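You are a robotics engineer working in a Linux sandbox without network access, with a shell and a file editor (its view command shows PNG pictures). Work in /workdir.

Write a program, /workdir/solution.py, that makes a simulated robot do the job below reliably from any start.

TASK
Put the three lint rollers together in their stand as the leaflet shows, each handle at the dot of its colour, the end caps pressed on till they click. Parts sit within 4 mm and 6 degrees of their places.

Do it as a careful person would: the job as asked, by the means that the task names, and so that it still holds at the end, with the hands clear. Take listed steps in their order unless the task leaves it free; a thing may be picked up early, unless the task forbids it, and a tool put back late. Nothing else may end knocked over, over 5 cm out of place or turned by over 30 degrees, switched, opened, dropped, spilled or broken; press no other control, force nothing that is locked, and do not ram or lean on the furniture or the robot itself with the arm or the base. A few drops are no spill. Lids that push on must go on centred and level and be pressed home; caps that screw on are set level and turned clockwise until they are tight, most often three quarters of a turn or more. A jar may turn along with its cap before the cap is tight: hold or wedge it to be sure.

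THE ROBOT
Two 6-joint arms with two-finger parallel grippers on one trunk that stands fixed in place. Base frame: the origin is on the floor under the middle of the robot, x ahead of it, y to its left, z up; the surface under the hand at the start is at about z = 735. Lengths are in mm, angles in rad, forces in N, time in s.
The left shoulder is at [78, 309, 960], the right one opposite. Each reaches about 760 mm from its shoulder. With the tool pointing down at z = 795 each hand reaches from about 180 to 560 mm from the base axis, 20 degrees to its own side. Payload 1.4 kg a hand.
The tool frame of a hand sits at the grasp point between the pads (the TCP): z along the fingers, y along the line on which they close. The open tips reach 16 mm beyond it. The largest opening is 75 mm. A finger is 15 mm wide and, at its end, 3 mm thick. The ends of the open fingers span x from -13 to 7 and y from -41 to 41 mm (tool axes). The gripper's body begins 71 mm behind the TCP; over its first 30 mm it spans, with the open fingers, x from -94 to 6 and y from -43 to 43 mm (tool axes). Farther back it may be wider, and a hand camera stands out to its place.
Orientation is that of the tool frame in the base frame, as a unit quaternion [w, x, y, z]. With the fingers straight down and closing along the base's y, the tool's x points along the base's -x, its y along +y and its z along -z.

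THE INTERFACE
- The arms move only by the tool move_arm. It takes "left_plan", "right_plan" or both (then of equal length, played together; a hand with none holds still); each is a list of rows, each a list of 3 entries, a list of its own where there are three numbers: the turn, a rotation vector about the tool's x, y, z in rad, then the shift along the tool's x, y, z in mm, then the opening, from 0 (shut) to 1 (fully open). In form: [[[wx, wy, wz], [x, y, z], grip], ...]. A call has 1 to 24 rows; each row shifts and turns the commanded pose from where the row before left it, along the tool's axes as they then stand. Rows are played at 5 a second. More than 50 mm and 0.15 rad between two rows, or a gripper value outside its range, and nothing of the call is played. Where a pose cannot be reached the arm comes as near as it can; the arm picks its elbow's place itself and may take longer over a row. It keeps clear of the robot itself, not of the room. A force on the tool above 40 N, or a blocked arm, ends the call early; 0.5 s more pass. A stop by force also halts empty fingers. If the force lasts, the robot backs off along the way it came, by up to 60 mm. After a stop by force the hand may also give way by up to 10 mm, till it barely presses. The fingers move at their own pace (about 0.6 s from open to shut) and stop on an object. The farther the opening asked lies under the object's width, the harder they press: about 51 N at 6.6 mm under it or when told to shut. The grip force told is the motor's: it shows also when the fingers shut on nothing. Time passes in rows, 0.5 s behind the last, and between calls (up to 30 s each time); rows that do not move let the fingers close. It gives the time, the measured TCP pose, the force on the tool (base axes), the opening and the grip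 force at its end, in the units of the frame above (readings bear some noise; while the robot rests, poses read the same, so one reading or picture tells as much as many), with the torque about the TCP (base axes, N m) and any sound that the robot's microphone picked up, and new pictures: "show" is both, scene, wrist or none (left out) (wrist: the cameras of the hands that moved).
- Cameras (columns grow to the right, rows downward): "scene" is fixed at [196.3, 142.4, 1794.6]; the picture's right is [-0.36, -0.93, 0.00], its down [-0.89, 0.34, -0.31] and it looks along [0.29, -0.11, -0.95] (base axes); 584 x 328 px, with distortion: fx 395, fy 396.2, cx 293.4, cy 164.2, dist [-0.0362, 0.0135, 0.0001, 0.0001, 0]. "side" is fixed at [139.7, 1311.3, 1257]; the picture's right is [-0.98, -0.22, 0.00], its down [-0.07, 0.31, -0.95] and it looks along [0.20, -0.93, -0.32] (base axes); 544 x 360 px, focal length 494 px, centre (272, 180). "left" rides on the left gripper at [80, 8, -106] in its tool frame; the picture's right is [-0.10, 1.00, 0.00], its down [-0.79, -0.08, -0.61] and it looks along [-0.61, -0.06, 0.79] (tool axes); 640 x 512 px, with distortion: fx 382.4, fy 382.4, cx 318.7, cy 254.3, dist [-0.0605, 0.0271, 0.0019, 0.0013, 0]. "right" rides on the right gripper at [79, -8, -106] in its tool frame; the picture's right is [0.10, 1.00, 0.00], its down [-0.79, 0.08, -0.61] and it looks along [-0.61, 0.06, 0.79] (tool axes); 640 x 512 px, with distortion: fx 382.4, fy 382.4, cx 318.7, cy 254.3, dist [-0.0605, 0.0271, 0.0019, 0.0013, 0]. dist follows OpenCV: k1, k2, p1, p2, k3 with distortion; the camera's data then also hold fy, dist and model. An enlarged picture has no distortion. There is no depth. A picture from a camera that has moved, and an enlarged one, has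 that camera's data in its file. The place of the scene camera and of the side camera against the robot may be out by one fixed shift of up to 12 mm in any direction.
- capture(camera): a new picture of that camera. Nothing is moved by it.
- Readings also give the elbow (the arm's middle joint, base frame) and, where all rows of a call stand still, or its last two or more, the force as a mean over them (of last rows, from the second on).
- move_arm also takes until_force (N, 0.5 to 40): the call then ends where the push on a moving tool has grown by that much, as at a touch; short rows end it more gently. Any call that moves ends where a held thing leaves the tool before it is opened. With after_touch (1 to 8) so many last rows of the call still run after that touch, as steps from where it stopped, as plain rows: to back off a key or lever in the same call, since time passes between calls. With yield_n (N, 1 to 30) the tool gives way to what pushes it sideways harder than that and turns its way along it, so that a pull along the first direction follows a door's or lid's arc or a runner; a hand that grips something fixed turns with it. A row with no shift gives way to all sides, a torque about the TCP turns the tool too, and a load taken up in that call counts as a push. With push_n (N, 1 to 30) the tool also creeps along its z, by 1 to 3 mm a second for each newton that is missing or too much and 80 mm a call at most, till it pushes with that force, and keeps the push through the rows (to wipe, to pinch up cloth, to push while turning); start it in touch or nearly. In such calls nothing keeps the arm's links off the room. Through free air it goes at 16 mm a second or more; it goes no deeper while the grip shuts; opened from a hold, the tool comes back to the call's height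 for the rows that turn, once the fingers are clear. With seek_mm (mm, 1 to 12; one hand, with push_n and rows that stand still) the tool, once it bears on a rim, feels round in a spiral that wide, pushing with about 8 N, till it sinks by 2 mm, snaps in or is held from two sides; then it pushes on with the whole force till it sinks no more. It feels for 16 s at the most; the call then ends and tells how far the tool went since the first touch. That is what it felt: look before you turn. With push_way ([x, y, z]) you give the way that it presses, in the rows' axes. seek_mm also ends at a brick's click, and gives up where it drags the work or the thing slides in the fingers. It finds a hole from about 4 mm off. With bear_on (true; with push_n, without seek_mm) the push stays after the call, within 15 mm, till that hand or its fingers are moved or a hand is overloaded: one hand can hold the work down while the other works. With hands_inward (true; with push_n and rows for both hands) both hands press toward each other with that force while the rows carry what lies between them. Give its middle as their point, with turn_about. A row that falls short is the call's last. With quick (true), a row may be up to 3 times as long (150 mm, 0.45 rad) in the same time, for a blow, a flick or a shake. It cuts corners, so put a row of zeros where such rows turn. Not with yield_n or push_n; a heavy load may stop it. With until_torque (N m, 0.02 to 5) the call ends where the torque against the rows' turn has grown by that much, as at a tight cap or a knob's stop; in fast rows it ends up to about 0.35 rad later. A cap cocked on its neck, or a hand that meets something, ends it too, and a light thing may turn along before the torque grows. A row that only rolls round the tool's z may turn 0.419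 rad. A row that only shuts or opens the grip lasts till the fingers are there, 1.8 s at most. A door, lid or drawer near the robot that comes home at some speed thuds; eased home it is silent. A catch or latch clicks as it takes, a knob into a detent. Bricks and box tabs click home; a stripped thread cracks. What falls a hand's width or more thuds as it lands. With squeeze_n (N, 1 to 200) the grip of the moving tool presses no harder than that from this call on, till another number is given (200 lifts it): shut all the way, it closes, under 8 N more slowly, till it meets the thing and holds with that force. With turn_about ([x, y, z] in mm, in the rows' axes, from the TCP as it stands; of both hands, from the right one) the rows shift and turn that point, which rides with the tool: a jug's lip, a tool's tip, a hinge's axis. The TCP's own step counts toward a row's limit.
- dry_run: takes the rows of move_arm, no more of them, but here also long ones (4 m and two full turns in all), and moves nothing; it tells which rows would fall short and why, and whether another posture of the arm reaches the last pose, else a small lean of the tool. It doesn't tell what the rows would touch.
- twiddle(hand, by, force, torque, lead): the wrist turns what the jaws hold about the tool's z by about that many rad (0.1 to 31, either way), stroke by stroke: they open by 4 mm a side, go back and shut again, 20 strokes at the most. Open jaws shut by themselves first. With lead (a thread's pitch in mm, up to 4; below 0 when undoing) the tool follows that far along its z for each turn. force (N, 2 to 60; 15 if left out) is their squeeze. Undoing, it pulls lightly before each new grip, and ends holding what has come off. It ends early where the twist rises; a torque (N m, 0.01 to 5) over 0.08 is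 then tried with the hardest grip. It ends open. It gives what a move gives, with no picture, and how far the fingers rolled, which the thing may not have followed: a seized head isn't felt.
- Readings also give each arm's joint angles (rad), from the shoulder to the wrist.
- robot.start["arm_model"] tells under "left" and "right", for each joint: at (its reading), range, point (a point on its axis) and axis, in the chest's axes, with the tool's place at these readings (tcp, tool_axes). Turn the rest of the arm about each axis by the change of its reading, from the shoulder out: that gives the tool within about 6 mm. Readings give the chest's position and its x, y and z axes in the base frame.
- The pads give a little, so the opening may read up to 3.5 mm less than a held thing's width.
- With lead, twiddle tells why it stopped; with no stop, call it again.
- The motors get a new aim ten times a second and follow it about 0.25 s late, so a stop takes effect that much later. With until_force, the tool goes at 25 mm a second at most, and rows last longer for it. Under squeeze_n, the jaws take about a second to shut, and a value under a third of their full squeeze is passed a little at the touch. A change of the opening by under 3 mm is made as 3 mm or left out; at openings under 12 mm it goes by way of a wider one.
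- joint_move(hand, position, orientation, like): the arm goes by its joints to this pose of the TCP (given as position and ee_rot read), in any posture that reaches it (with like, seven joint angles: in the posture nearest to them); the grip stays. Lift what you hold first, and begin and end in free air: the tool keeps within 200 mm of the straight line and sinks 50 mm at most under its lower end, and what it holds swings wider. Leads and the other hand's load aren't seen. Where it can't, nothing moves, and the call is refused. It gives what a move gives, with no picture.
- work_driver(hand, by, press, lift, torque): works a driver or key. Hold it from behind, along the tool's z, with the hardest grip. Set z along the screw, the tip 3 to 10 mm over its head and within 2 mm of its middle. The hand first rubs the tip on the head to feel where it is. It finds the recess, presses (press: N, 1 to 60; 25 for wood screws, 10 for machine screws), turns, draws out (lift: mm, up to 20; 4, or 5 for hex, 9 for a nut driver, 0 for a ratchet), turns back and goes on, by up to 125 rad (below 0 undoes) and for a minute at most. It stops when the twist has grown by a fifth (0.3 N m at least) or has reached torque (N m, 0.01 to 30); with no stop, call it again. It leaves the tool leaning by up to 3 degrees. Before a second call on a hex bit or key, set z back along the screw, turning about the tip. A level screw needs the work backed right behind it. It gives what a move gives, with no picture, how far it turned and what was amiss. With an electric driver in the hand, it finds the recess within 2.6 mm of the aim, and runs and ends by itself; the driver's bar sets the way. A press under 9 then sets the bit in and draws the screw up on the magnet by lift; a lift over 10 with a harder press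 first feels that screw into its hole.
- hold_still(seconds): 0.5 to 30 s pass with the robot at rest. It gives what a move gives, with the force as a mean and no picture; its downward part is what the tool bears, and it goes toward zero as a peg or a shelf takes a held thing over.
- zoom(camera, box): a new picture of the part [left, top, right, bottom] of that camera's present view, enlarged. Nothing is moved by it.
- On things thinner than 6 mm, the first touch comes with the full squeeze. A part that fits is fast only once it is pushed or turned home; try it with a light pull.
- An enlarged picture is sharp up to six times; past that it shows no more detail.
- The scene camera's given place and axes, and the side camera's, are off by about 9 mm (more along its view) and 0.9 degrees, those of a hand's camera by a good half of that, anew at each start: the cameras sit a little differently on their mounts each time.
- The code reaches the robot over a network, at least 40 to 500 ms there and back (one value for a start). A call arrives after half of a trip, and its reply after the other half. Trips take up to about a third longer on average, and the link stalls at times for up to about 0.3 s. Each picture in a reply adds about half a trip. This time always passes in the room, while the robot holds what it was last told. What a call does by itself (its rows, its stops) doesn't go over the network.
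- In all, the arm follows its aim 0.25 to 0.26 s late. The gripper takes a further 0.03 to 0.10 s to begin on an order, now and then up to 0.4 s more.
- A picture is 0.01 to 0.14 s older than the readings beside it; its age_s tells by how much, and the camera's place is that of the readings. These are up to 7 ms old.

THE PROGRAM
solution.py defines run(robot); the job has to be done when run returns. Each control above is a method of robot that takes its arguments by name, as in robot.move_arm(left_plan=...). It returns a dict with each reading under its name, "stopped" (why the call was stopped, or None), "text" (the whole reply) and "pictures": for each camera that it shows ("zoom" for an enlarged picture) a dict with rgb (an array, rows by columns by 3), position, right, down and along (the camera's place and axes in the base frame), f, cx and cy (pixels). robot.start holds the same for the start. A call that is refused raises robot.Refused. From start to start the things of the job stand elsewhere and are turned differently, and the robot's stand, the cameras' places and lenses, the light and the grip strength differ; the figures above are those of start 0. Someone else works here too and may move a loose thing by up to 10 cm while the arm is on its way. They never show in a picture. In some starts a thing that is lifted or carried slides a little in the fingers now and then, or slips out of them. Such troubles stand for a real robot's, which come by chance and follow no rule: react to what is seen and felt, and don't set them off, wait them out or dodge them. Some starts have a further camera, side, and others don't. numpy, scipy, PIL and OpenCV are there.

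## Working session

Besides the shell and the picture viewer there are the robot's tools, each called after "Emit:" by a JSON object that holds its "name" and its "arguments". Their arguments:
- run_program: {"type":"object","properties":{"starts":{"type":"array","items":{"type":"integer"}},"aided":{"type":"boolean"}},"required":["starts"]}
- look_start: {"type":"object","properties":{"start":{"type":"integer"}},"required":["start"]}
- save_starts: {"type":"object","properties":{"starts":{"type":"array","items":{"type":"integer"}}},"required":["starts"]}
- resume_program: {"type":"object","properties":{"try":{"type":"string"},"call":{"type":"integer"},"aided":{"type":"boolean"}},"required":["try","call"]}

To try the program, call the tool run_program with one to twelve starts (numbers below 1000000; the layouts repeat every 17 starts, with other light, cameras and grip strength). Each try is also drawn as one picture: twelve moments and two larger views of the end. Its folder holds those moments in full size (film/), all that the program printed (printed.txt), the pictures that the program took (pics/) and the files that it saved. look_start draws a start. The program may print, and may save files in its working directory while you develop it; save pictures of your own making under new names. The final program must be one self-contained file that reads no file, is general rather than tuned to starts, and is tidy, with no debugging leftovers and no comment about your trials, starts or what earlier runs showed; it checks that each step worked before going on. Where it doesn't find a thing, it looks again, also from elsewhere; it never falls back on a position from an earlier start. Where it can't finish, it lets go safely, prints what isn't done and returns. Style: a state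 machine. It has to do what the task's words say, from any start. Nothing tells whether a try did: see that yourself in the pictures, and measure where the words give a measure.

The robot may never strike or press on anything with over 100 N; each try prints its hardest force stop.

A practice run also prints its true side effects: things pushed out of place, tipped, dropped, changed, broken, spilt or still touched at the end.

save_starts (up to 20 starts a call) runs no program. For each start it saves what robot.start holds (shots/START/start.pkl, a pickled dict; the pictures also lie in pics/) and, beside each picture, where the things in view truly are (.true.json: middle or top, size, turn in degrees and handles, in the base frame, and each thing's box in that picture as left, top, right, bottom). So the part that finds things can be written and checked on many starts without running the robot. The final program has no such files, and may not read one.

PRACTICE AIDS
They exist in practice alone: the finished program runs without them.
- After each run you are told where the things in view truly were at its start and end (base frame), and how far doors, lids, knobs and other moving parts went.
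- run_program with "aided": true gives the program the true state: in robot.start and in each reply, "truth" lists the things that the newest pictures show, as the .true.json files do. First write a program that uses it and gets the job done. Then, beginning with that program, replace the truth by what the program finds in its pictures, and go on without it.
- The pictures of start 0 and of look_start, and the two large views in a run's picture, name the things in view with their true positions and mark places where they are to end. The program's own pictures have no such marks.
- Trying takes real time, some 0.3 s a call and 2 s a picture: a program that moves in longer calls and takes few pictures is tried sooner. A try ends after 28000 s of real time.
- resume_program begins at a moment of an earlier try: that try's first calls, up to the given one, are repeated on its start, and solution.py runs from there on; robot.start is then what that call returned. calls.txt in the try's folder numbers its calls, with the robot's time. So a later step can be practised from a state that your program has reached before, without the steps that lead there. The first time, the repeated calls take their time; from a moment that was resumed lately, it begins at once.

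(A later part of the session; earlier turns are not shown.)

View /workdir/tmp/m.png

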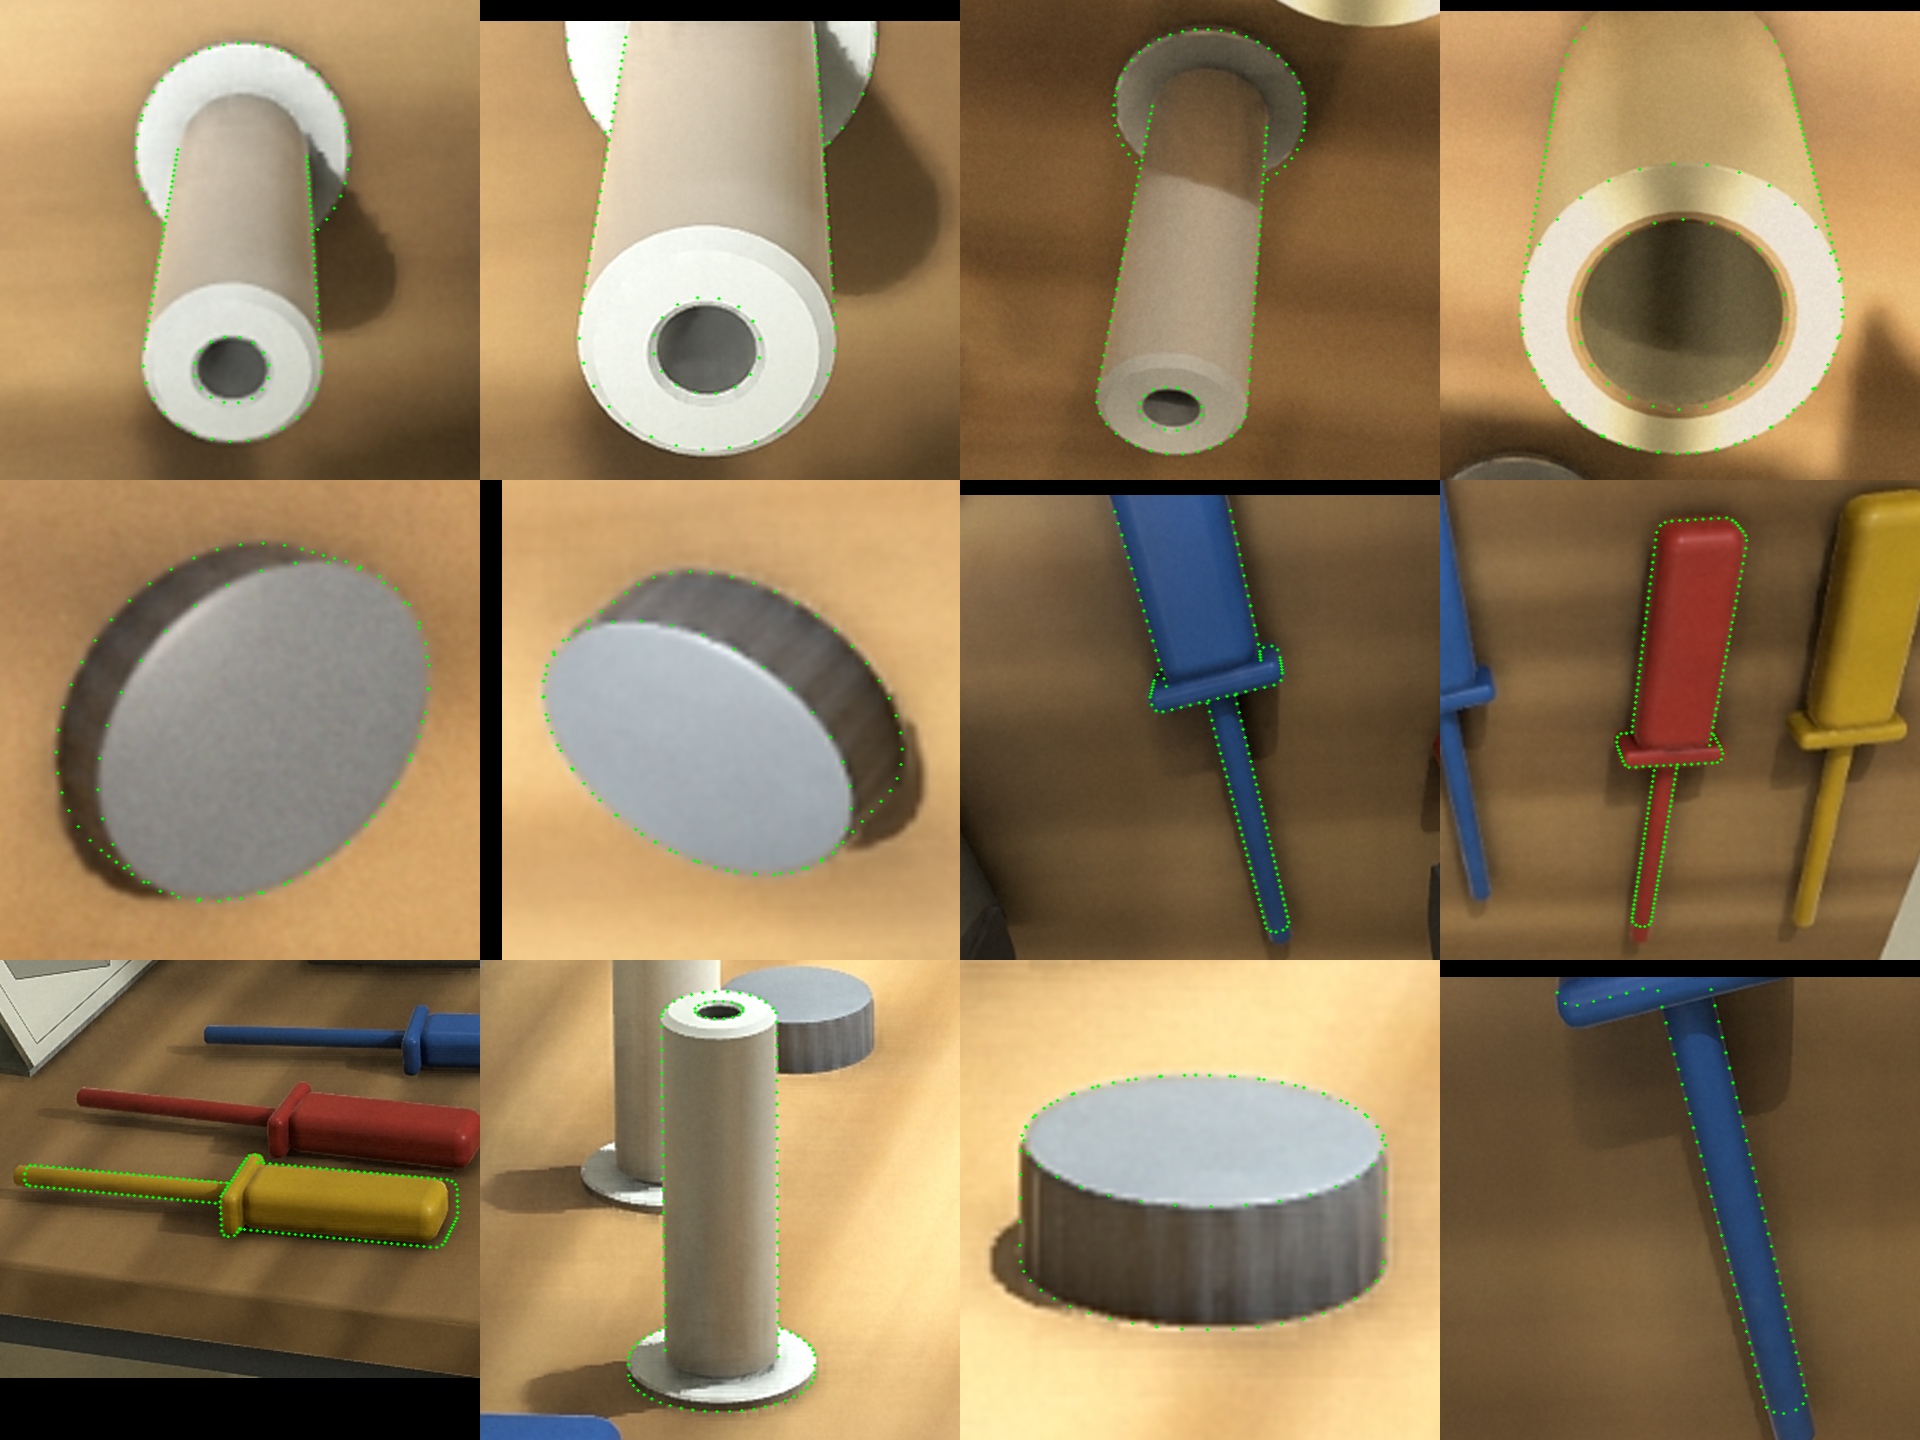

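```bash
cd /workdir; ls -la . src dev tmp runs | head -100; wc -l src/*.py dev/*.py
```

```text
.:
total 44
drwxr-xr-x  9 agent agent 4096 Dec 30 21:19 .
drwxr-xr-x 22 root  root  4096 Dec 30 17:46 ..
drwxr-xr-x  2 agent agent 4096 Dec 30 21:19 dev
drwxr-xr-x  2 agent agent 4096 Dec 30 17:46 pics
drwxr-xr-x  8 agent agent 4096 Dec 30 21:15 runs
drwxr-xr-x 19 agent agent 4096 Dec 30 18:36 shots
-rw-r--r--  1 agent agent 5579 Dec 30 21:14 solution.py
drwxr-xr-x  2 agent agent 4096 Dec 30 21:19 src
drwxr-xr-x  3 agent agent 4096 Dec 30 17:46 start0
drwxr-xr-x  2 agent agent 4096 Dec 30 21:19 tmp

dev:
total 80
drwxr-xr-x 2 agent agent  4096 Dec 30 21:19 .
drwxr-xr-x 9 agent agent  4096 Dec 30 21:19 ..
-rw-r--r-- 1 agent agent  2465 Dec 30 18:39 base0.py
-rw-r--r-- 1 agent agent  9733 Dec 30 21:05 calfit.py
-rw-r--r-- 1 agent agent 12053 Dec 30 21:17 ffit.py
-rw-r--r-- 1 agent agent  1564 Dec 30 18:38 k0.py
-rw-r--r-- 1 agent agent 10624 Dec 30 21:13 kfit.py
-rw-r--r-- 1 agent agent  2456 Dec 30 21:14 kin0.py
-rw-r--r-- 1 agent agent   956 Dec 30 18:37 lst.py
-rw-r--r-- 1 agent agent   875 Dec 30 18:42 m1.py
-rw-r--r-- 1 agent agent   741 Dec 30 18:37 mont.py
-rw-r--r-- 1 agent agent   448 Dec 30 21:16 show.py
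-rw-r--r-- 1 agent agent  1295 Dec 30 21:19 tools.py
-rw-r--r-- 1 agent agent  3817 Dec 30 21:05 vis0.py

runs:
total 32
drwxr-xr-x 8 agent agent 4096 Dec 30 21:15 .
drwxr-xr-x 9 agent agent 4096 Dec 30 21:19 ..
drwxr-xr-x 4 agent agent 4096 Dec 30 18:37 002_start0
drwxr-xr-x 4 agent agent 4096 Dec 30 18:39 003_start0
drwxr-xr-x 4 agent agent 4096 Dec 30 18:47 004_start2
drwxr-xr-x 4 agent agent 4096 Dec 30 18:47 004_start25
drwxr-xr-x 4 agent agent 4096 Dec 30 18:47 004_start9
drwxr-xr-x 4 agent agent 4096 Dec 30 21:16 005_start2

src:
total 28
drwxr-xr-x 2 agent agent 4096 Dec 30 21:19 .
drwxr-xr-x 9 agent agent 4096 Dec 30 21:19 ..
-rw-r--r-- 1 agent agent 2130 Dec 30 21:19 a_head.py
-rw-r--r-- 1 agent agent 6698 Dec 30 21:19 b_shapes.py
-rw-r--r-- 1 agent agent 6880 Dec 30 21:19 c_vision.py

tmp:
total 6600
drwxr-xr-x 2 agent agent    4096 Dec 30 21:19 .
drwxr-xr-x 9 agent agent    4096 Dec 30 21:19 ..
-rw-r--r-- 1 agent agent   92723 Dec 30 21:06 cal_004_start2.pkl
-rw-r--r-- 1 agent agent   92723 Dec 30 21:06 cal_004_start25.pkl
-rw-r--r-- 1 agent agent   92723 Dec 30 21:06 cal_004_start9.pkl
-rw-r--r-- 1 agent agent     224 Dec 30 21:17 finger.npy
-rw-r--r-- 1 agent agent    2138 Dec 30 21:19 fits.pkl
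-rw-r--r-- 1 agent agent 2635661 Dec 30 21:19 m.png
-rw-r--r-- 1 agent agent 3788590 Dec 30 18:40 m2.png
-rw-r--r-- 1 agent agent   18097 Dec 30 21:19 t.py
-rw-r--r-- 1 agent agent    8281 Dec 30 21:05 t2.py
   88 src/a_head.py
  157 src/b_shapes.py
  138 src/c_vision.py
   44 dev/base0.py
  163 dev/calfit.py
  206 dev/ffit.py
   28 dev/k0.py
  178 dev/kfit.py
   45 dev/kin0.py
   14 dev/lst.py
   16 dev/m1.py
   15 dev/mont.py
    7 dev/show.py
   21 dev/tools.py
   64 dev/vis0.py
 1184 total
```

```bash
cd /workdir; cat src/a_head.py src/b_shapes.py
```

```text
"""Puts three lint rollers together in their stand: handles, spools, refills, end caps.

Every part is found and followed by fitting its known shape to the edges in the pictures.
One Kalman filter holds the places of the parts and the errors of the arms and cameras.
Lengths are in mm; poses are 4 x 4 matrices; a twist is (shift, rotation vector).
"""
import itertools

import cv2
import numpy as np
from scipy.spatial import ConvexHull
from scipy.spatial.transform import Rotation

TABLE = 735.0
HANDS = ("left", "right")
UP = np.array([0.0, 0.0, 1.0])
DOWN = np.diag([-1.0, 1.0, -1.0])
DEG = np.pi / 180
RNG = np.random.default_rng(0)


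# ---------------------------------------------------------------- geometry

def rot(vector):
    return cv2.Rodrigues(np.asarray(vector, float))[0]


def rotvec(matrix):
    return Rotation.from_matrix(matrix).as_rotvec()


def pose(R=np.eye(3), p=(0, 0, 0)):
    T = np.eye(4)
    T[:3, :3], T[:3, 3] = R, p
    return T


def shift(x=0.0, y=0.0, z=0.0):
    return pose(p=(x, y, z))


def twist(d):
    return pose(rot(d[3:]), d[:3])


def untwist(T):
    return np.r_[T[:3, 3], rotvec(T[:3, :3])]


def inv(T):
    return pose(T[:3, :3].T, -T[:3, :3].T @ T[:3, 3])


def apply(T, X):
    return np.asarray(X, float) @ T[:3, :3].T + T[:3, 3]


def adjoint(T):
    R = T[:3, :3]
    return np.block([[R, np.cross(T[:3, 3], R.T).T], [np.zeros((3, 3)), R]])


def unit(v):
    return v / (np.linalg.norm(v, axis=-1, keepdims=True) + 1e-12)


def angle_between(a, b):
    return np.arccos(np.clip(unit(a) @ unit(b), -1, 1))


def turn_onto(a, b):
    """The shortest rotation that takes direction a to direction b."""
    return rot(unit(np.cross(a, b)) * angle_between(a, b))


def heading(v):
    return np.arctan2(v[1], v[0])


def tool_axes(yaw, pitch):
    """Jaws closing level; the fingers lean from straight down by pitch toward the heading yaw."""
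    return rot(yaw * UP) @ rot([0, -pitch, 0]) @ DOWN


def spread(mm, degrees):
    """Covariance of a twist from its standard deviations."""
    return np.diag(np.r_[np.broadcast_to(mm, 3), np.broadcast_to(degrees, 3) * DEG] ** 2)


# ---------------------------------------------------------------- shapes

class Solid:
    """A convex piece."""

    def __init__(self, points):
        hull = ConvexHull(points)
        self.points = np.asarray(points, float)[hull.vertices]
        self.planes = hull.equations[np.unique(hull.equations.round(4), axis=0, return_index=True)[1]]
        self.centre = self.points.mean(0)
        self.radius = np.linalg.norm(self.points - self.centre, axis=1).max()

    def distance(self, X):
        return (X @ self.planes[:, :3].T + self.planes[:, 3]).max(-1)

    def hides(self, X, eye, margin):
        """Which points the piece, grown by margin, hides from the eye."""
        hidden = np.zeros(len(X), bool)
        near = np.linalg.norm(np.cross(unit(X - eye), self.centre - eye), axis=1) < self.radius + abs(margin)
        if near.any():
            a = X[near] @ self.planes[:, :3].T + self.planes[:, 3] - margin
            b = self.planes[:, :3] @ eye + self.planes[:, 3] - margin
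            t = a / (a - b + 1e-12)
            enter = np.where(a > 0, t, 0).max(1)
            leave = np.where(b > 0, t, 1).min(1)
            hidden[near] = (enter < leave) & ~((a > 0) & (b > 0)).any(1)
        return hidden

    def outline(self, eye, step):
        """Points and directions along the silhouette."""
        rays = (self.points - eye) @ turn_onto(UP, self.centre - eye + 1e-3)
        flat = (1000 * rays[:, :2] / np.maximum(rays[:, 2:], 1)).astype(np.float32)
        corners = self.points[cv2.convexHull(flat, returnPoints=False)[:, 0]]
        return polyline(np.vstack([corners, corners[:1]]), step)


class Shape:
    """Convex pieces, and further edges (rims, marks) that lie on them."""

    def __init__(self, solids, marks=(), step=2.5):
        self.solids = [Solid(points) for points in solids]
        self.marks, self.step = list(marks), step
        self.points = np.vstack([solid.points for solid in self.solids])

    def edges(self, eye):
        lines = [solid.outline(eye, self.step) for solid in self.solids] + self.marks
        X, D = (np.vstack(column) for column in zip(*lines))
        seen = ~self.hides(X, eye, -0.15)
        return X[seen], D[seen]

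    def hides(self, X, eye, margin):
        return np.any([solid.hides(X, eye, margin) for solid in self.solids], 0)

    def distance(self, X):
        return np.min([solid.distance(X) for solid in self.solids], 0)


def polyline(corners, step):
    corners = np.asarray(corners, float)
    legs = np.diff(corners, axis=0)
    run = np.r_[0, np.cumsum(np.linalg.norm(legs, axis=1))]
    count = max(2, int(run[-1] / step))
    at = (np.arange(count) + 0.5) * run[-1] / count
    leg = np.searchsorted(run, at) - 1
    return corners[leg] + unit(legs[leg]) * (at - run[leg])[:, None], unit(legs[leg])


def circle(radius, z, count=40, x=0.0, y=0.0):
    a = np.arange(count) * 2 * np.pi / count
    return np.column_stack([x + radius * np.cos(a), y + radius * np.sin(a), np.full(count, float(z))])


def rim(radius, z, count=24, x=0.0, y=0.0):
    return circle(radius, z, count, x, y), np.cross(UP, circle(1, 0, count))


def lathe(*profile):
    return np.vstack([circle(radius, z) for radius, z in profile])


def box(x, y, z):
    return np.array(list(itertools.product(x, y, z)), float)


def rounded_box(half_x, half_y, low, high, radius):
    ball = np.vstack([circle(radius * np.cos(a), radius * np.sin(a), 16) for a in np.linspace(-1, 1, 9) * np.pi / 2])
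    core = box((radius - half_x, half_x - radius), (radius - half_y, half_y - radius), (low + radius, high - radius))
    return (core[:, None] + ball).reshape(-1, 3)


def rectangle(x, y, z, half_x, half_y, gap, step):
    """The four sides of a level rectangle, less a gap at each corner."""
    sides = []
    for s in (-1, 1):
        sides.append(polyline([(x - half_x + gap, y + s * half_y, z), (x + half_x - gap, y + s * half_y, z)], step))
        sides.append(polyline([(x + s * half_x, y - half_y + gap, z), (x + s * half_x, y + half_y - gap, z)], step))
    return sides


# Each part's frame lies in the middle of its underside as it stands in the finished roller.
STAND_TOP, SOCKET_XS, SOCKET_Y, DOT_Y = 46.0, (-72.0, 0.0, 72.0), 8.0, -24.7
HANDLE_LENGTH, COLLAR_TOP = 170.0, 86.0
SPOOL_HEIGHT, FLANGE_TOP, REFILL_HEIGHT, CAP_HEIGHT = 79.0, 3.0, 75.0, 13.0


def stand_shape():
    marks = rectangle(0, 0, STAND_TOP, 110, 42.1, 1, 8)
    for x in SOCKET_XS:
        marks += rectangle(x, SOCKET_Y, STAND_TOP, 13.7, 9.7, 3, 3) + [rim(7.8, STAND_TOP, 20, x, DOT_Y)]
    return Shape([box((-110, 110), (-42.1, 42.1), (0, STAND_TOP))], marks, 12)


def handle_shape(hx=13, hy=9, r=4, c0=80, c1=86, cr=2.5, rod=4, ch=.8, cy=9):
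    return Shape([rounded_box(hx, hy, 0, c0 + r, r), rounded_box(18, cy, c0, c1, cr),
                  lathe((rod, c1 - 1), (rod, HANDLE_LENGTH - ch), (rod - ch, HANDLE_LENGTH))])


def spool_shape(fl=3, r=11.5, ch=1.2, b=4.8, R=19):
    return Shape([lathe((R, 0), (R, fl)), lathe((r, fl - 1), (r, SPOOL_HEIGHT - ch), (r - ch, SPOOL_HEIGHT))],
                 [rim(b, SPOOL_HEIGHT, 16)])


def refill_shape(R=19, b=12.3, ch=.3):
    return Shape([lathe((R - ch, 0), (R, ch), (R, REFILL_HEIGHT - ch), (R - ch, REFILL_HEIGHT))],
                 [rim(R - ch, REFILL_HEIGHT, 32), rim(b, REFILL_HEIGHT)])


def cap_shape(R=18, h=13, ch=.3):
    return Shape([lathe((R - ch, 0), (R, ch), (R, h - ch), (R - ch, h))], [rim(R - ch, h, 32)])


SHAPES = {"stand": stand_shape(), "handle": handle_shape(), "spool": spool_shape(),
          "refill": refill_shape(), "cap": cap_shape()}


def finger_shape(opening):
    """Both fingers with their slides, in the tool frame."""
    solids = []
    for s in (-1, 1):
        def section(z, far, thick):
            return box((far, 6), s * (opening / 2 + np.array([0, thick])), [z])
        solids += [np.vstack([section(16, -5, 3), section(-10, -28.5, 7.8)]),
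                   np.vstack([section(-10, -28.5, 7.8), section(-33, -50, 19)]),
                   np.vstack([section(-33, -50, 19), section(-46, -94, 27), section(-54, -94, 27)])]
    return Shape(solids + [box((-94, 6), (-43, 43), (-101, -54))])


def finger_edges(opening):
    """The edges of the open fingers that the hand's own camera sees against the background."""
    lines = []
    for s in (-1, 1):
        for corners, step in (([(-7.8, -0.1, 13), (-30.3, 0.8, -12)], 2.4), ([(5.7, 0.3, 16), (5.7, 1.1, 16)], 0.2),
                              ([(6, 3.3, 14), (6, 5.8, 0), (6, 7.1, -8), (6, 9.6, -16), (6, 13.1, -24)], 2.0)):
            lines.append(polyline((np.array(corners) + (0, opening / 2, 0)) * (1, s, 1), step))
    return tuple(np.vstack(column) for column in zip(*lines))
```

```bash
cd /workdir; cat src/c_vision.py dev/tools.py dev/base0.py dev/kin0.py
```

```text
# ---------------------------------------------------------------- pictures

class View:
    """A picture with its lens. Points are given in the camera's frame."""

    def __init__(self, picture):
        self.rgb = picture["rgb"]
        self.size = np.array(self.rgb.shape[1::-1])
        self.f = np.array([picture["f"], picture.get("fy", picture["f"])], float)
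        self.centre = np.array([picture["cx"], picture["cy"]], float)
        self.dist = np.array(picture.get("dist", np.zeros(5)), float)
        self.smooth = cv2.GaussianBlur(self.rgb.astype(np.float32), (0, 0), 0.8)
        self.fields = {}

    def pixels(self, X):
        x, y = np.moveaxis(np.clip(X[..., :2] / np.maximum(X[..., 2:], 1), -1.5, 1.5), -1, 0)
        k1, k2, p1, p2, k3 = self.dist
        r = x * x + y * y
        bent = [x * k + 2 * p1 * x * y + p2 * (r + 2 * x * x), y * k + p1 * (r + 2 * y * y) + 2 * p2 * x * y]
        return np.stack(bent, -1) * self.f + self.centre

    def shows(self, u, margin=4):
        return ((u > margin) & (u < self.size - 1 - margin)).all(-1)

    def colours(self, u):
        return sample(self.smooth, u)

    def project(self, T, X, D):
        """Pixels and normals of edge points at pose T, and how the pixels move with a twist of T."""
        u = self.pixels(apply(T, X))
        along = unit(self.pixels(apply(T, X + 0.1 * D)) - u)
        steps = np.diag([1e-2] * 3 + [1e-4] * 3)
        J = np.stack([(self.pixels(apply(T @ twist(d), X)) - u) / d.sum() for d in steps], -1)
        return u, along[:, ::-1] * (1, -1), J

    def find_edges(self, u, normal, reach):
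        """Offsets along the normals to the likeliest edges within reach, and weights for their contrast."""
        half = int(2 * reach + 2)
        d = np.arange(-half, half + 1.0)
        line = u[:, None] + normal[:, None] * np.r_[-half - 1, d, half + 1][:, None]
        across = 1.5 * normal[:, None, ::-1] * (1, -1)
        colour = sum(self.colours(line + k * across) for k in (-1, 0, 1)) / 3
        slope = np.linalg.norm(colour[:, 2:] - colour[:, :-2], axis=-1) / 2
        peak = np.zeros(slope.shape, bool)
        peak[:, 1:-1] = (slope[:, 1:-1] >= slope[:, :-2]) & (slope[:, 1:-1] > slope[:, 2:])
        merit = peak * np.minimum(slope, 10 + 0.2 * slope) * np.exp(-0.5 * (d / reach) ** 2)
        k = np.clip(merit.argmax(1), 1, 2 * half - 1)
        a, b, c = (slope[np.arange(len(k)), k + i] for i in (-1, 0, 1))
        offset = d[k] + np.clip(0.5 * (a - c) / np.minimum(a - 2 * b + c, -1e-6), -0.5, 0.5)
        return offset, np.clip((b - 1.5) / 3, 0, 1) * (merit.max(1) > 0)

    def field(self, blur):
        if blur not in self.fields:
            self.fields[blur] = edge_field(self.smooth, blur)
        return self.fields[blur]


def sample(image, u):
    grid = u.reshape(len(u), -1, 2).astype(np.float32)
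    values = cv2.remap(image, grid, None, cv2.INTER_LINEAR, borderMode=cv2.BORDER_REPLICATE)
    return values.reshape(u.shape[:-1] + image.shape[2:])


def edge_field(image, blur):
    """The direction of the edges as (cos, sin) of twice its angle, with a length that saturates at one."""
    gx, gy = cv2.Sobel(image, -1, 1, 0) / 8, cv2.Sobel(image, -1, 0, 1) / 8
    field = np.dstack([(gx * gx - gy * gy).sum(-1), 2 * (gx * gy).sum(-1)])
    strength = (gx * gx + gy * gy).sum(-1, keepdims=True)
    return cv2.GaussianBlur(field / (strength + 36), (0, 0), blur)


def double_angle(normal):
    return np.column_stack([normal[:, 0] ** 2 - normal[:, 1] ** 2, 2 * normal[:, 0] * normal[:, 1]])


class Fit:
    """A pose in the camera's frame as the edges give it, starting from a guess with a covariance."""

    def __init__(self, view, edges, guess, cov):
        self.view, self.edges, self.guess, self.cov = view, edges, guess, cov
        self.T, self.count, self.share, self.surprise = guess, 0, 0.0, 0.0
        X, D = edges(guess)
        self.expected = len(X)
        if len(X) < 12:
            return
        u, normal, J = view.project(guess, X, D)
        doubt = np.sqrt(np.einsum("nij,jk,nik->n", J, cov, J).mean())
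        starts = self.search(u, normal, J, doubt) if doubt > 2.5 else [np.zeros(6)]
        results = [self.refine(guess @ twist(start), 4.0 if doubt > 1.5 else 2.0) for start in starts]
        self.T, self.count, self.share, self.surprise, self.info, self.pull = max(
            results, key=lambda result: result[2] - 0.004 * result[3])

    def search(self, u, normal, J, doubt):
        """A few distinct twists at which the edges of the picture run like those of the shape."""
        keep = RNG.permutation(len(u))[:100]
        u, J, wanted = u[keep], J[keep], double_angle(normal[keep])
        root = np.linalg.cholesky(self.cov + 1e-12 * np.eye(6))
        moves = (J @ root).reshape(-1, 6).T

        def merit(z, blur):
            found = sample(self.view.field(blur), u + (z @ moves).reshape(len(z), -1, 2))
            return (found * wanted).sum(-1).mean(1) * blur - 0.004 * (z * z).sum(1)

        z = 1.4 * RNG.standard_normal((int(np.clip(30 * doubt ** 2, 500, 24000)), 6))
        z = z[np.argsort(-merit(z, 3))[:40]]
        for size, blur in ((4, 3), (2.5, 3), (2, 1.5), (1, 1.5)):
            tries = z[:, None] + RNG.standard_normal((len(z), 30, 6)) * min(size / doubt, 0.7)
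            merits = merit(tries.reshape(-1, 6), blur).reshape(len(z), -1)
            z = tries[np.arange(len(z)), merits.argmax(1)][np.argsort(-merits.max(1))]
        chosen = []
        for candidate in z:
            if len(chosen) < 3 and all(((candidate - other) @ moves).std() > 3 for other in chosen):
                chosen.append(candidate)
        return [root @ candidate for candidate in chosen]

    def refine(self, T, reach):
        prior = np.linalg.inv(self.cov + 1e-12 * np.eye(6))
        for reach in (reach, reach, 2.0, 1.5, 1.2, 1.2):
            X, D = self.edges(T)
            if len(X) < 12:
                return T, 0, 0.0, 0.0, None, None
            u, normal, J = self.view.project(T, X, D)
            offset, contrast = self.view.find_edges(u, normal, reach)
            A = np.einsum("ni,nij->nj", normal, J)
            moved, step = untwist(inv(self.guess) @ T), np.zeros(6)
            worth = min(1.0, 30 / len(X)) / 0.35 ** 2    # neighbouring points share their errors
            for _ in range(5):
                weight = worth * contrast / (1 + ((offset - A @ step) / (0.4 * reach)) ** 2) ** 2
                info = A.T @ (A * weight[:, None])
                step = np.linalg.solve(info + prior, A.T @ (weight * offset) - prior @ moved)
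            T = T @ twist(step)
        rest = offset - A @ step
        good = (np.abs(rest) < 0.9) & (contrast > 0.3)
        moved = untwist(inv(self.guess) @ T)
        return T, good.sum(), good.mean(), moved @ prior @ moved, info, A.T @ (weight * rest) + info @ moved

import pickle,sys,json,glob,os,time
np.set_printoptions(precision=2,suppress=True,linewidth=200)
def sheet(ims,out='tmp/m.png',cols=3,scale=1.):
    ims=[cv2.resize(np.ascontiguousarray(i),None,fx=scale,fy=scale,interpolation=cv2.INTER_AREA) for i in ims]
    h=max(i.shape[0] for i in ims);w=max(i.shape[1] for i in ims);rows=(len(ims)+cols-1)//cols
    M=np.zeros((h*rows,w*cols,3),np.uint8)
    for k,i in enumerate(ims): M[k//cols*h:k//cols*h+i.shape[0],k%cols*w:k%cols*w+i.shape[1]]=i
    cv2.imwrite(out,M[...,::-1])
def draw(v,T,X,im=None,col=(0,255,0),k=1,r=8):
    im=cv2.resize(v.rgb,None,fx=k,fy=k,interpolation=cv2.INTER_CUBIC) if im is None else im
    for p in (v.pixels(apply(T,X))+.5)*k-.5: cv2.circle(im,(int(p[0]*8),int(p[1]*8)),r,col,-1,cv2.LINE_AA,3)
    return im
def cam_pose(p):
    U,_,V=np.linalg.svd(np.array([p['right'],p['down'],p['along']]).T);return pose(U@V,p['position'])
KINDS={'roller stand':'stand','roller spool':'spool','sticky refill':'refill','roller end cap':'cap'}
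def true_pose(t):
    k=KINDS.get(t['name'],'handle' if 'roller handle' in t['name'] else None)
    if k is None: return None,None
    R=rot(t['yaw']*DEG*UP)
    if k=='handle': R=R@rot([-np.pi/2,0,0]); return k,pose(R,t['centre'])@shift(z=-85)
    return k,pose(R,[*t['centre'][:2],735])
import pickle, time
import numpy as np
import cv2
from scipy.spatial.transform import Rotation as Rot
np.set_printoptions(precision=2,suppress=True,linewidth=200)
def rv(v): return Rot.from_rotvec(v).as_matrix()
def lg(R): return Rot.from_matrix(R).as_rotvec()
def qm(w): return Rot.from_quat([w[1],w[2],w[3],w[0]]).as_matrix()
DOWN=np.diag([-1.,1,-1])
def tool(yaw=0,pitch=0,roll=0):
    "deg; pitch>0: fingers point away from the robot"
    return rv([0,0,np.radians(yaw)])@rv([0,-np.radians(pitch),0])@rv([np.radians(roll),0,0])@DOWN
class X:
    def __init__(s,robot):
        s.r=robot;s.last=robot.start;s.log=[]
        s.cmd={h:s.pose(h) for h in('left','right')};s.g={'left':1.,'right':1.}
    def pose(s,h): return np.array(s.last[h+'_position']),qm(s.last[h+'_ee_rot'])
    def rows(s,h,p,R,step=40,ang=.12):
        p0,R0=s.cmd[h];w=lg(R0.T@R);n=int(max(1,np.ceil(np.linalg.norm(p-p0)/step),np.ceil(np.linalg.norm(w)/ang)))
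        out=[];Rc=R0
        for i in range(n):
            out.append([list(w/n),list(Rc.T@(p-p0)/n),s.g[h]]);Rc=Rc@rv(w/n)
        return out
    def go(s,h,p,R=None,g=None,step=40,ang=.12,still=0,tag='',**k):
        p=np.array(p,float);R=s.cmd[h][1] if R is None else R
        if g is not None:s.g[h]=g
        rows=s.rows(h,p,R,step,ang)+[[[0,0,0],[0,0,0],s.g[h]]]*still
        while rows:
            s.last=s.r.move_arm(**{h+'_plan':rows[:24]},**k);rows=rows[24:]
            if s.last['stopped']: print('STOP',s.last['stopped']);break
        s.cmd[h]=(p,R);pm,Rm=s.pose(h)
        print(tag,h,'t',s.last['time'],'cmd',p,'err',pm-p,np.degrees(lg(Rm@R.T)),'F',s.last[h+'_wrist_force'],'open',s.last[h+'_opening'],'q',s.last[h+'_joint angles'])
        return s.last
    def snap(s,cam,box=None,tag=''):
        r=s.r.capture(camera=cam) if box is None else s.r.zoom(camera=cam,box=[float(b) for b in box])
        pic=list(r['pictures'].values())[0]
        s.log.append(dict(tag=tag,cam=cam,pic=pic,state={k:v for k,v in s.last.items() if k!='pictures'},truth=r.get('truth'),keys=list(r)))
        return pic
    def zoom_at(s,cam,P,z=5,tag=''):
        c=s.r.start['pictures'][cam];d=np.array(P)-c['position'];H,W=c['rgb'].shape[:2]
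        u=c['cx']+c['f']*(d@c['right'])/(d@c['along']);v=c['cy']+c['f']*(d@c['down'])/(d@c['along'])
        u=np.clip(u,W/z/2,W-W/z/2);v=np.clip(v,H/z/2,H-H/z/2)
        return s.snap(cam,[u-W/z/2,v-H/z/2,u+W/z/2,v+H/z/2],tag)
    def save(s): pickle.dump(s.log,open('log.pkl','wb'))
class Kin:
    """Joints here: yaw, shoulder, elbow, wrist pitch, wrist yaw, roll."""
    def __init__(s, side):
        s.base=np.array([60.,300*side,960.]); s.sg=np.array([-side,1,1,1,side,side],float)
        s.lo=np.array([-2.58,-1.535,.035,-1.535,.035,-2.059]);s.hi=np.array([3.02,2.059,3.054,1.535,3.106,2.059])
        s.pt=np.array([[0,0,0],[20,0,0],[20,0,264],[265,0,324],[265,0,250],[265,0,250.]])+s.base
        s.ax=np.array([[0,0,1],[0,1,0],[0,1,0],[0,1,0],[1,0,0],[0,0,1.]])*s.sg[:,None]
        s.q0=np.array([0,0,np.pi/2,np.pi/2,np.pi/2,0]);s.tcp=np.array([221,0,83.7])+s.base
    def fk(s,q,full=False):
        R=np.eye(3);t=np.zeros(3);P=[];A=[]
        for a,p,d in zip(s.ax,s.pt,np.asarray(q)-s.q0):
            P.append(R@p+t);A.append(R@a);r=rv(a*d);t=t+R@(p-r@p);R=R@r
        return (R@s.tcp+t,R@DOWN)+((np.array(P),np.array(A)) if full else ())
    def ik(s,p,R):
        W=p-44*R[:,0]-166.3*R[:,2]-s.base
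        a=np.arctan2(W[1],W[0]);Z=rv([0,0,-a]);W=Z@W;Rl=Z@R;z=Rl[:,2]
        b=np.arctan2(-z[0],-z[2])
        x,h=W[0]+74*np.sin(b)-20,W[2]+74*np.cos(b)
        L=np.hypot(245,60);d=np.hypot(x,h);c=(d*d-264**2-L*L)/(2*264*L)
        if abs(c)>1: return None
        e=np.arccos(c);sh=np.arctan2(x,h)-np.arctan2(L*np.sin(e),264+L*c);el=e+np.arctan2(60,245)
        M=rv([0,-b,0])@Rl@DOWN
        w=np.arctan2(-M[1,2],M[2,2]);r=np.arctan2(-M[0,1],M[0,0])
        return s.q0+np.array([a,sh,el-np.pi/2,b-sh-el+np.pi/2,w,r])*s.sg
    def margin(s,p,R):
        q=s.ik(np.array(p,float),R)
        return -9 if q is None else min((q-s.lo).min(),(s.hi-q).min(),q[2]-.4)
KIN={'left':Kin(1),'right':Kin(-1)}
def q6(st,h): return np.delete(st[h+'_joint angles'],2)
def jgo(x,h,p,R,**k):
    K=KIN[h];qa=K.ik(*x.cmd[h]);qb=K.ik(np.array(p,float),R)
    n=int(np.abs(qb-qa).max()/.06)+1
    rows=[]
    for i in range(1,n+1):
        pp,RR=K.fk(qa+(qb-qa)*i/n);rows+=x.rows(h,pp,RR,45,.14);x.cmd[h]=(pp,RR)
    rows+=[[[0,0,0],[0,0,0],x.g[h]]]*3
    while rows:
        x.last=x.r.move_arm(**{h+'_plan':rows[:24]});rows=rows[24:]
        if x.last['stopped']: print('STOP',x.last['stopped'])
    return qa,qb
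def wzoom(x,h,P,z,tag=''):
    c=x.snap(h,tag=tag+'_full');d=np.array(P)-c['position'];H,W=c['rgb'].shape[:2]
    u=c['cx']+c['f']*(d@c['right'])/(d@c['along']);v=c['cy']+c['f']*(d@c['down'])/(d@c['along'])
    u=np.clip(u,W/z/2,W-W/z/2);v=np.clip(v,H/z/2,H-H/z/2)
    return x.snap(h,[u-W/z/2,v-H/z/2,u+W/z/2,v+H/z/2],tag)
```

View /workdir/start0/pics/000_scene.png

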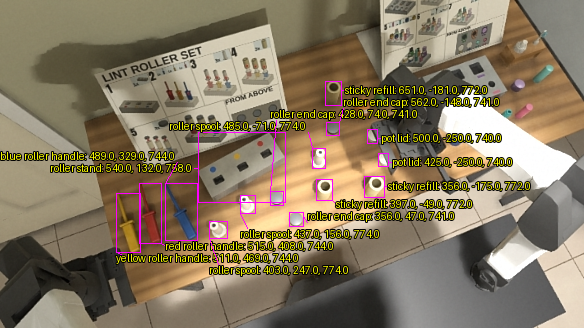

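```bash
cd /workdir; for i in 0 1 2 3; do python3 dev/lst.py $i; done; cat dev/lst.py; tail -30 tmp/t.py; ls runs/003_start0 runs/003_start0/film; cat runs/003_start0/printed.txt | head -5 | cut -c1-250
```

```text
START 0 ['scene', 'right', 'left', 'side'] [275.9, 442.2, 1011.1] [338.9, -204.2, 969.2] [0.1, 0.0, 960.3] [ 196.3  142.4 1794.6]
    blue roller handle[36, 18, 170] z735 (489,329)y-80t90
    other bottle cap(425,-320) pot lid(425,-250) pot lid(500,-250)
    red roller handle[36, 18, 170] z735 (515,408)y-90t90
    roller end cap[36, 36, 13] z735 (356,47) (428,74) (562,-148)
    roller spool[38, 38, 79] z735 (403,247) (437,156) (485,-71)
    roller stand[220, 84, 46] z735 (540,132)y100t0
    sticky refill[38, 38, 75] z735 (356,-175) (397,-49) (651,-181)
    yellow roller handle[36, 18, 170] z735 (511,469)y-86t90
START 1 ['scene', 'right', 'left', 'side'] [249.2, 476.2, 1002.8] [310.9, -120.8, 999.5] [-0.3, 0.2, 960.2] [ 111.7  165.7 1783.7]
    blue roller handle[36, 18, 170] z735 (401,398)y-92t90
    other bottle cap(325,-270) pot lid(325,-200) pot lid(400,-200)
    red roller handle[36, 18, 170] z735 (489,460)y-90t90
    roller end cap[36, 36, 13] z735 (260,11) (380,3) (398,-104)
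    roller spool[38, 38, 79] z735 (265,407) (426,74) (483,261)
    roller stand[220, 84, 46] z735 (373,239)y107t0
    sticky refill[38, 38, 75] z735 (241,-60) (482,-4) (519,-129)
    yellow roller handle[36, 18, 170] z735 (374,517)y-94t90
START 2 ['scene', 'right', 'left', 'side'] [277.5, 434.7, 999.5] [333.0, -211.5, 968.1] [-0.1, -0.0, 960.0] [ 155.2  167.3 1718.1]
    blue roller handle[36, 18, 170] z735 (528,278)y-94t90
    other bottle cap(425,-370) pot lid(425,-300) pot lid(500,-300)
    red roller handle[36, 18, 170] z735 (497,352)y-92t90
    roller end cap[36, 36, 13] z735 (379,-228) (456,-93) (477,-17)
    roller spool[38, 38, 79] z735 (387,59) (427,141) (595,-44)
    roller stand[220, 84, 46] z735 (557,119)y-89t0
    sticky refill[38, 38, 75] z735 (368,-54) (479,-183) (537,-119)
    yellow roller handle[36, 18, 170] z735 (507,415)y-95t90
START 3 ['scene', 'right', 'left', 'side'] [294.1, 158.3, 1019.8] [260.9, -77.0, 1002.3] [0.1, -0.0, 960.2] [ 436.2  130.2 1795. ]
    blue roller handle[36, 18, 170] z735 (477,387)y-87t90
    other bottle cap(375,-270) pot lid(375,-200) pot lid(450,-200)
    red roller handle[36, 18, 170] z735 (476,458)y-91t90
    roller end cap[36, 36, 13] z735 (312,72) (359,-53) (399,143)
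    roller spool[38, 38, 79] z735 (311,189) (399,320) (559,260)
    roller stand[220, 84, 46] z735 (485,210)y-90t0
    sticky refill[38, 38, 75] z735 (395,226) (438,-96) (611,-146)
    yellow roller handle[36, 18, 170] z735 (477,524)y-91t90
import json,pickle,glob,sys
for s in map(int,sys.argv[1:]):
    st=pickle.load(open(f'shots/{s}/start.pkl','rb'))
    seen={}
    for f in glob.glob(f'shots/{s}/pics/*.true.json'):
        for t in json.load(open(f))['things']:
            seen[(t['name'],tuple(t['centre']))]=t
    print('START',s,list(st['pictures']),st['left_position'],st['right_position'],st['chest position'],st['pictures']['scene']['position'])
    out={}
    for k,t in sorted(seen.items()):
        if 'roller' in t['name'] or 'refill' in t['name']:
            out.setdefault(t['name']+str([int(v) for v in t['size']])+f" z{int(t['foot_top_z'][0])}",[]).append(f"({int(t['centre'][0])},{int(t['centre'][1])})"+(f"y{int(t['yaw'])}t{t['tilt']}" if 'handle' in t['name'] or 'stand' in t['name'] or t['tilt'] else ''))
        else: out.setdefault('other',[]).append(f"{t['name']}({int(t['centre'][0])},{int(t['centre'][1])})")
    for k,v in out.items(): print('   ',k,' '.join(v))
    ims=[cv2.resize(np.ascontiguousarray(i),None,fx=scale,fy=scale,interpolation=cv2.INTER_AREA) for i in ims]
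    h=max(i.shape[0] for i in ims);w=max(i.shape[1] for i in ims);rows=(len(ims)+cols-1)//cols
    M=np.zeros((h*rows,w*cols,3),np.uint8)
    for k,i in enumerate(ims): M[k//cols*h:k//cols*h+i.shape[0],k%cols*w:k%cols*w+i.shape[1]]=i
    cv2.imwrite(out,M[...,::-1])
def draw(v,T,X,im=None,col=(0,255,0),k=1,r=8):
    im=cv2.resize(v.rgb,None,fx=k,fy=k,interpolation=cv2.INTER_CUBIC) if im is None else im
    for p in (v.pixels(apply(T,X))+.5)*k-.5: cv2.circle(im,(int(p[0]*8),int(p[1]*8)),r,col,-1,cv2.LINE_AA,3)
    return im
def cam_pose(p):
    U,_,V=np.linalg.svd(np.array([p['right'],p['down'],p['along']]).T);return pose(U@V,p['position'])
KINDS={'roller stand':'stand','roller spool':'spool','sticky refill':'refill','roller end cap':'cap'}
def true_pose(t):
    k=KINDS.get(t['name'],'handle' if 'roller handle' in t['name'] else None)
    if k is None: return None,None
    R=rot(t['yaw']*DEG*UP)
    if k=='handle': R=R@rot([-np.pi/2,0,0]); return k,pose(R,t['centre'])@shift(z=-85)
    return k,pose(R,[*t['centre'][:2],735])
L=pickle.load(open('runs/003_start0/log.pkl','rb'));truth=L[0]['truth']+L[16]['truth']
want=[(5,'spool',403),(6,'spool',403),(17,'spool',485),(17,'refill',397),(16,'cap',356),(5,'cap',428),(7,'handle',489),(3,'handle',515),(19,'handle',511),(18,'spool',403),(18,'cap',356),(8,'handle',489)]
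ims=[];out=[]
for i,kind,x in want:
    v=View(L[i]['pic']);t=[t for t in truth if t['centre'][0]==x and true_pose(t)[0]==kind][0];To=true_pose(t)[1];Tc=cam_pose(L[i]['pic'])
    G=inv(Tc)@To;A=adjoint(inv(G));cov=A@spread(6,2 if L[i]['cam']!='side' else .6)@A.T+spread(2,2)
    def edges(T):
        X,D=SHAPES[kind].edges(inv(T)[:3,3]);ok=v.shows(v.pixels(apply(T,X)));return X[ok],D[ok]
    t0=time.time();f=Fit(v,edges,G,cov);print(i,kind,f.count,f.share,f.surprise,time.time()-t0)
    X=edges(f.T)[0];u=v.pixels(apply(f.T,X));k=min(6,460/(np.ptp(u,axis=0).max()+20));im=draw(v,f.T,X,k=k);c=((u.min(0)+u.max(0))/2*k).astype(int)
    ims.append(np.pad(im,((240,240),(240,240),(0,0)))[c[1]:c[1]+480,c[0]:c[0]+480]);out.append((i,kind,f.T))
sheet(ims,cols=4);pickle.dump(out,open('tmp/fits.pkl','wb'))
runs/003_start0:
calls.txt
film
film.png
log.pkl
pics
printed.txt
solution.py

runs/003_start0/film:
00_0s.png
01_5s.png
02_5s.png
03_11s.png
04_11s.png
05_17s.png
06_17s.png
07_24s.png
08_24s.png
09_29s.png
10_29s.png
11_29s.png
 left t 1.6 cmd [400. 300. 950.] err [-7.   1.4 -0.8] [ 0.11  0.34 -0.46] F [-3.7, 0.0, -1.2] open 75.0 q [-0.002, 0.417, 0.0, 1.443, 1.288, 1.573, -0.01]
time: 1.6
left_position: [393.0, 301.4, 949.2]
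left_ee_rot: [-0.003, 0.004, 1.0, 0.001]
left_wrist_force: [-3.7, 0.0, -1.2]
```

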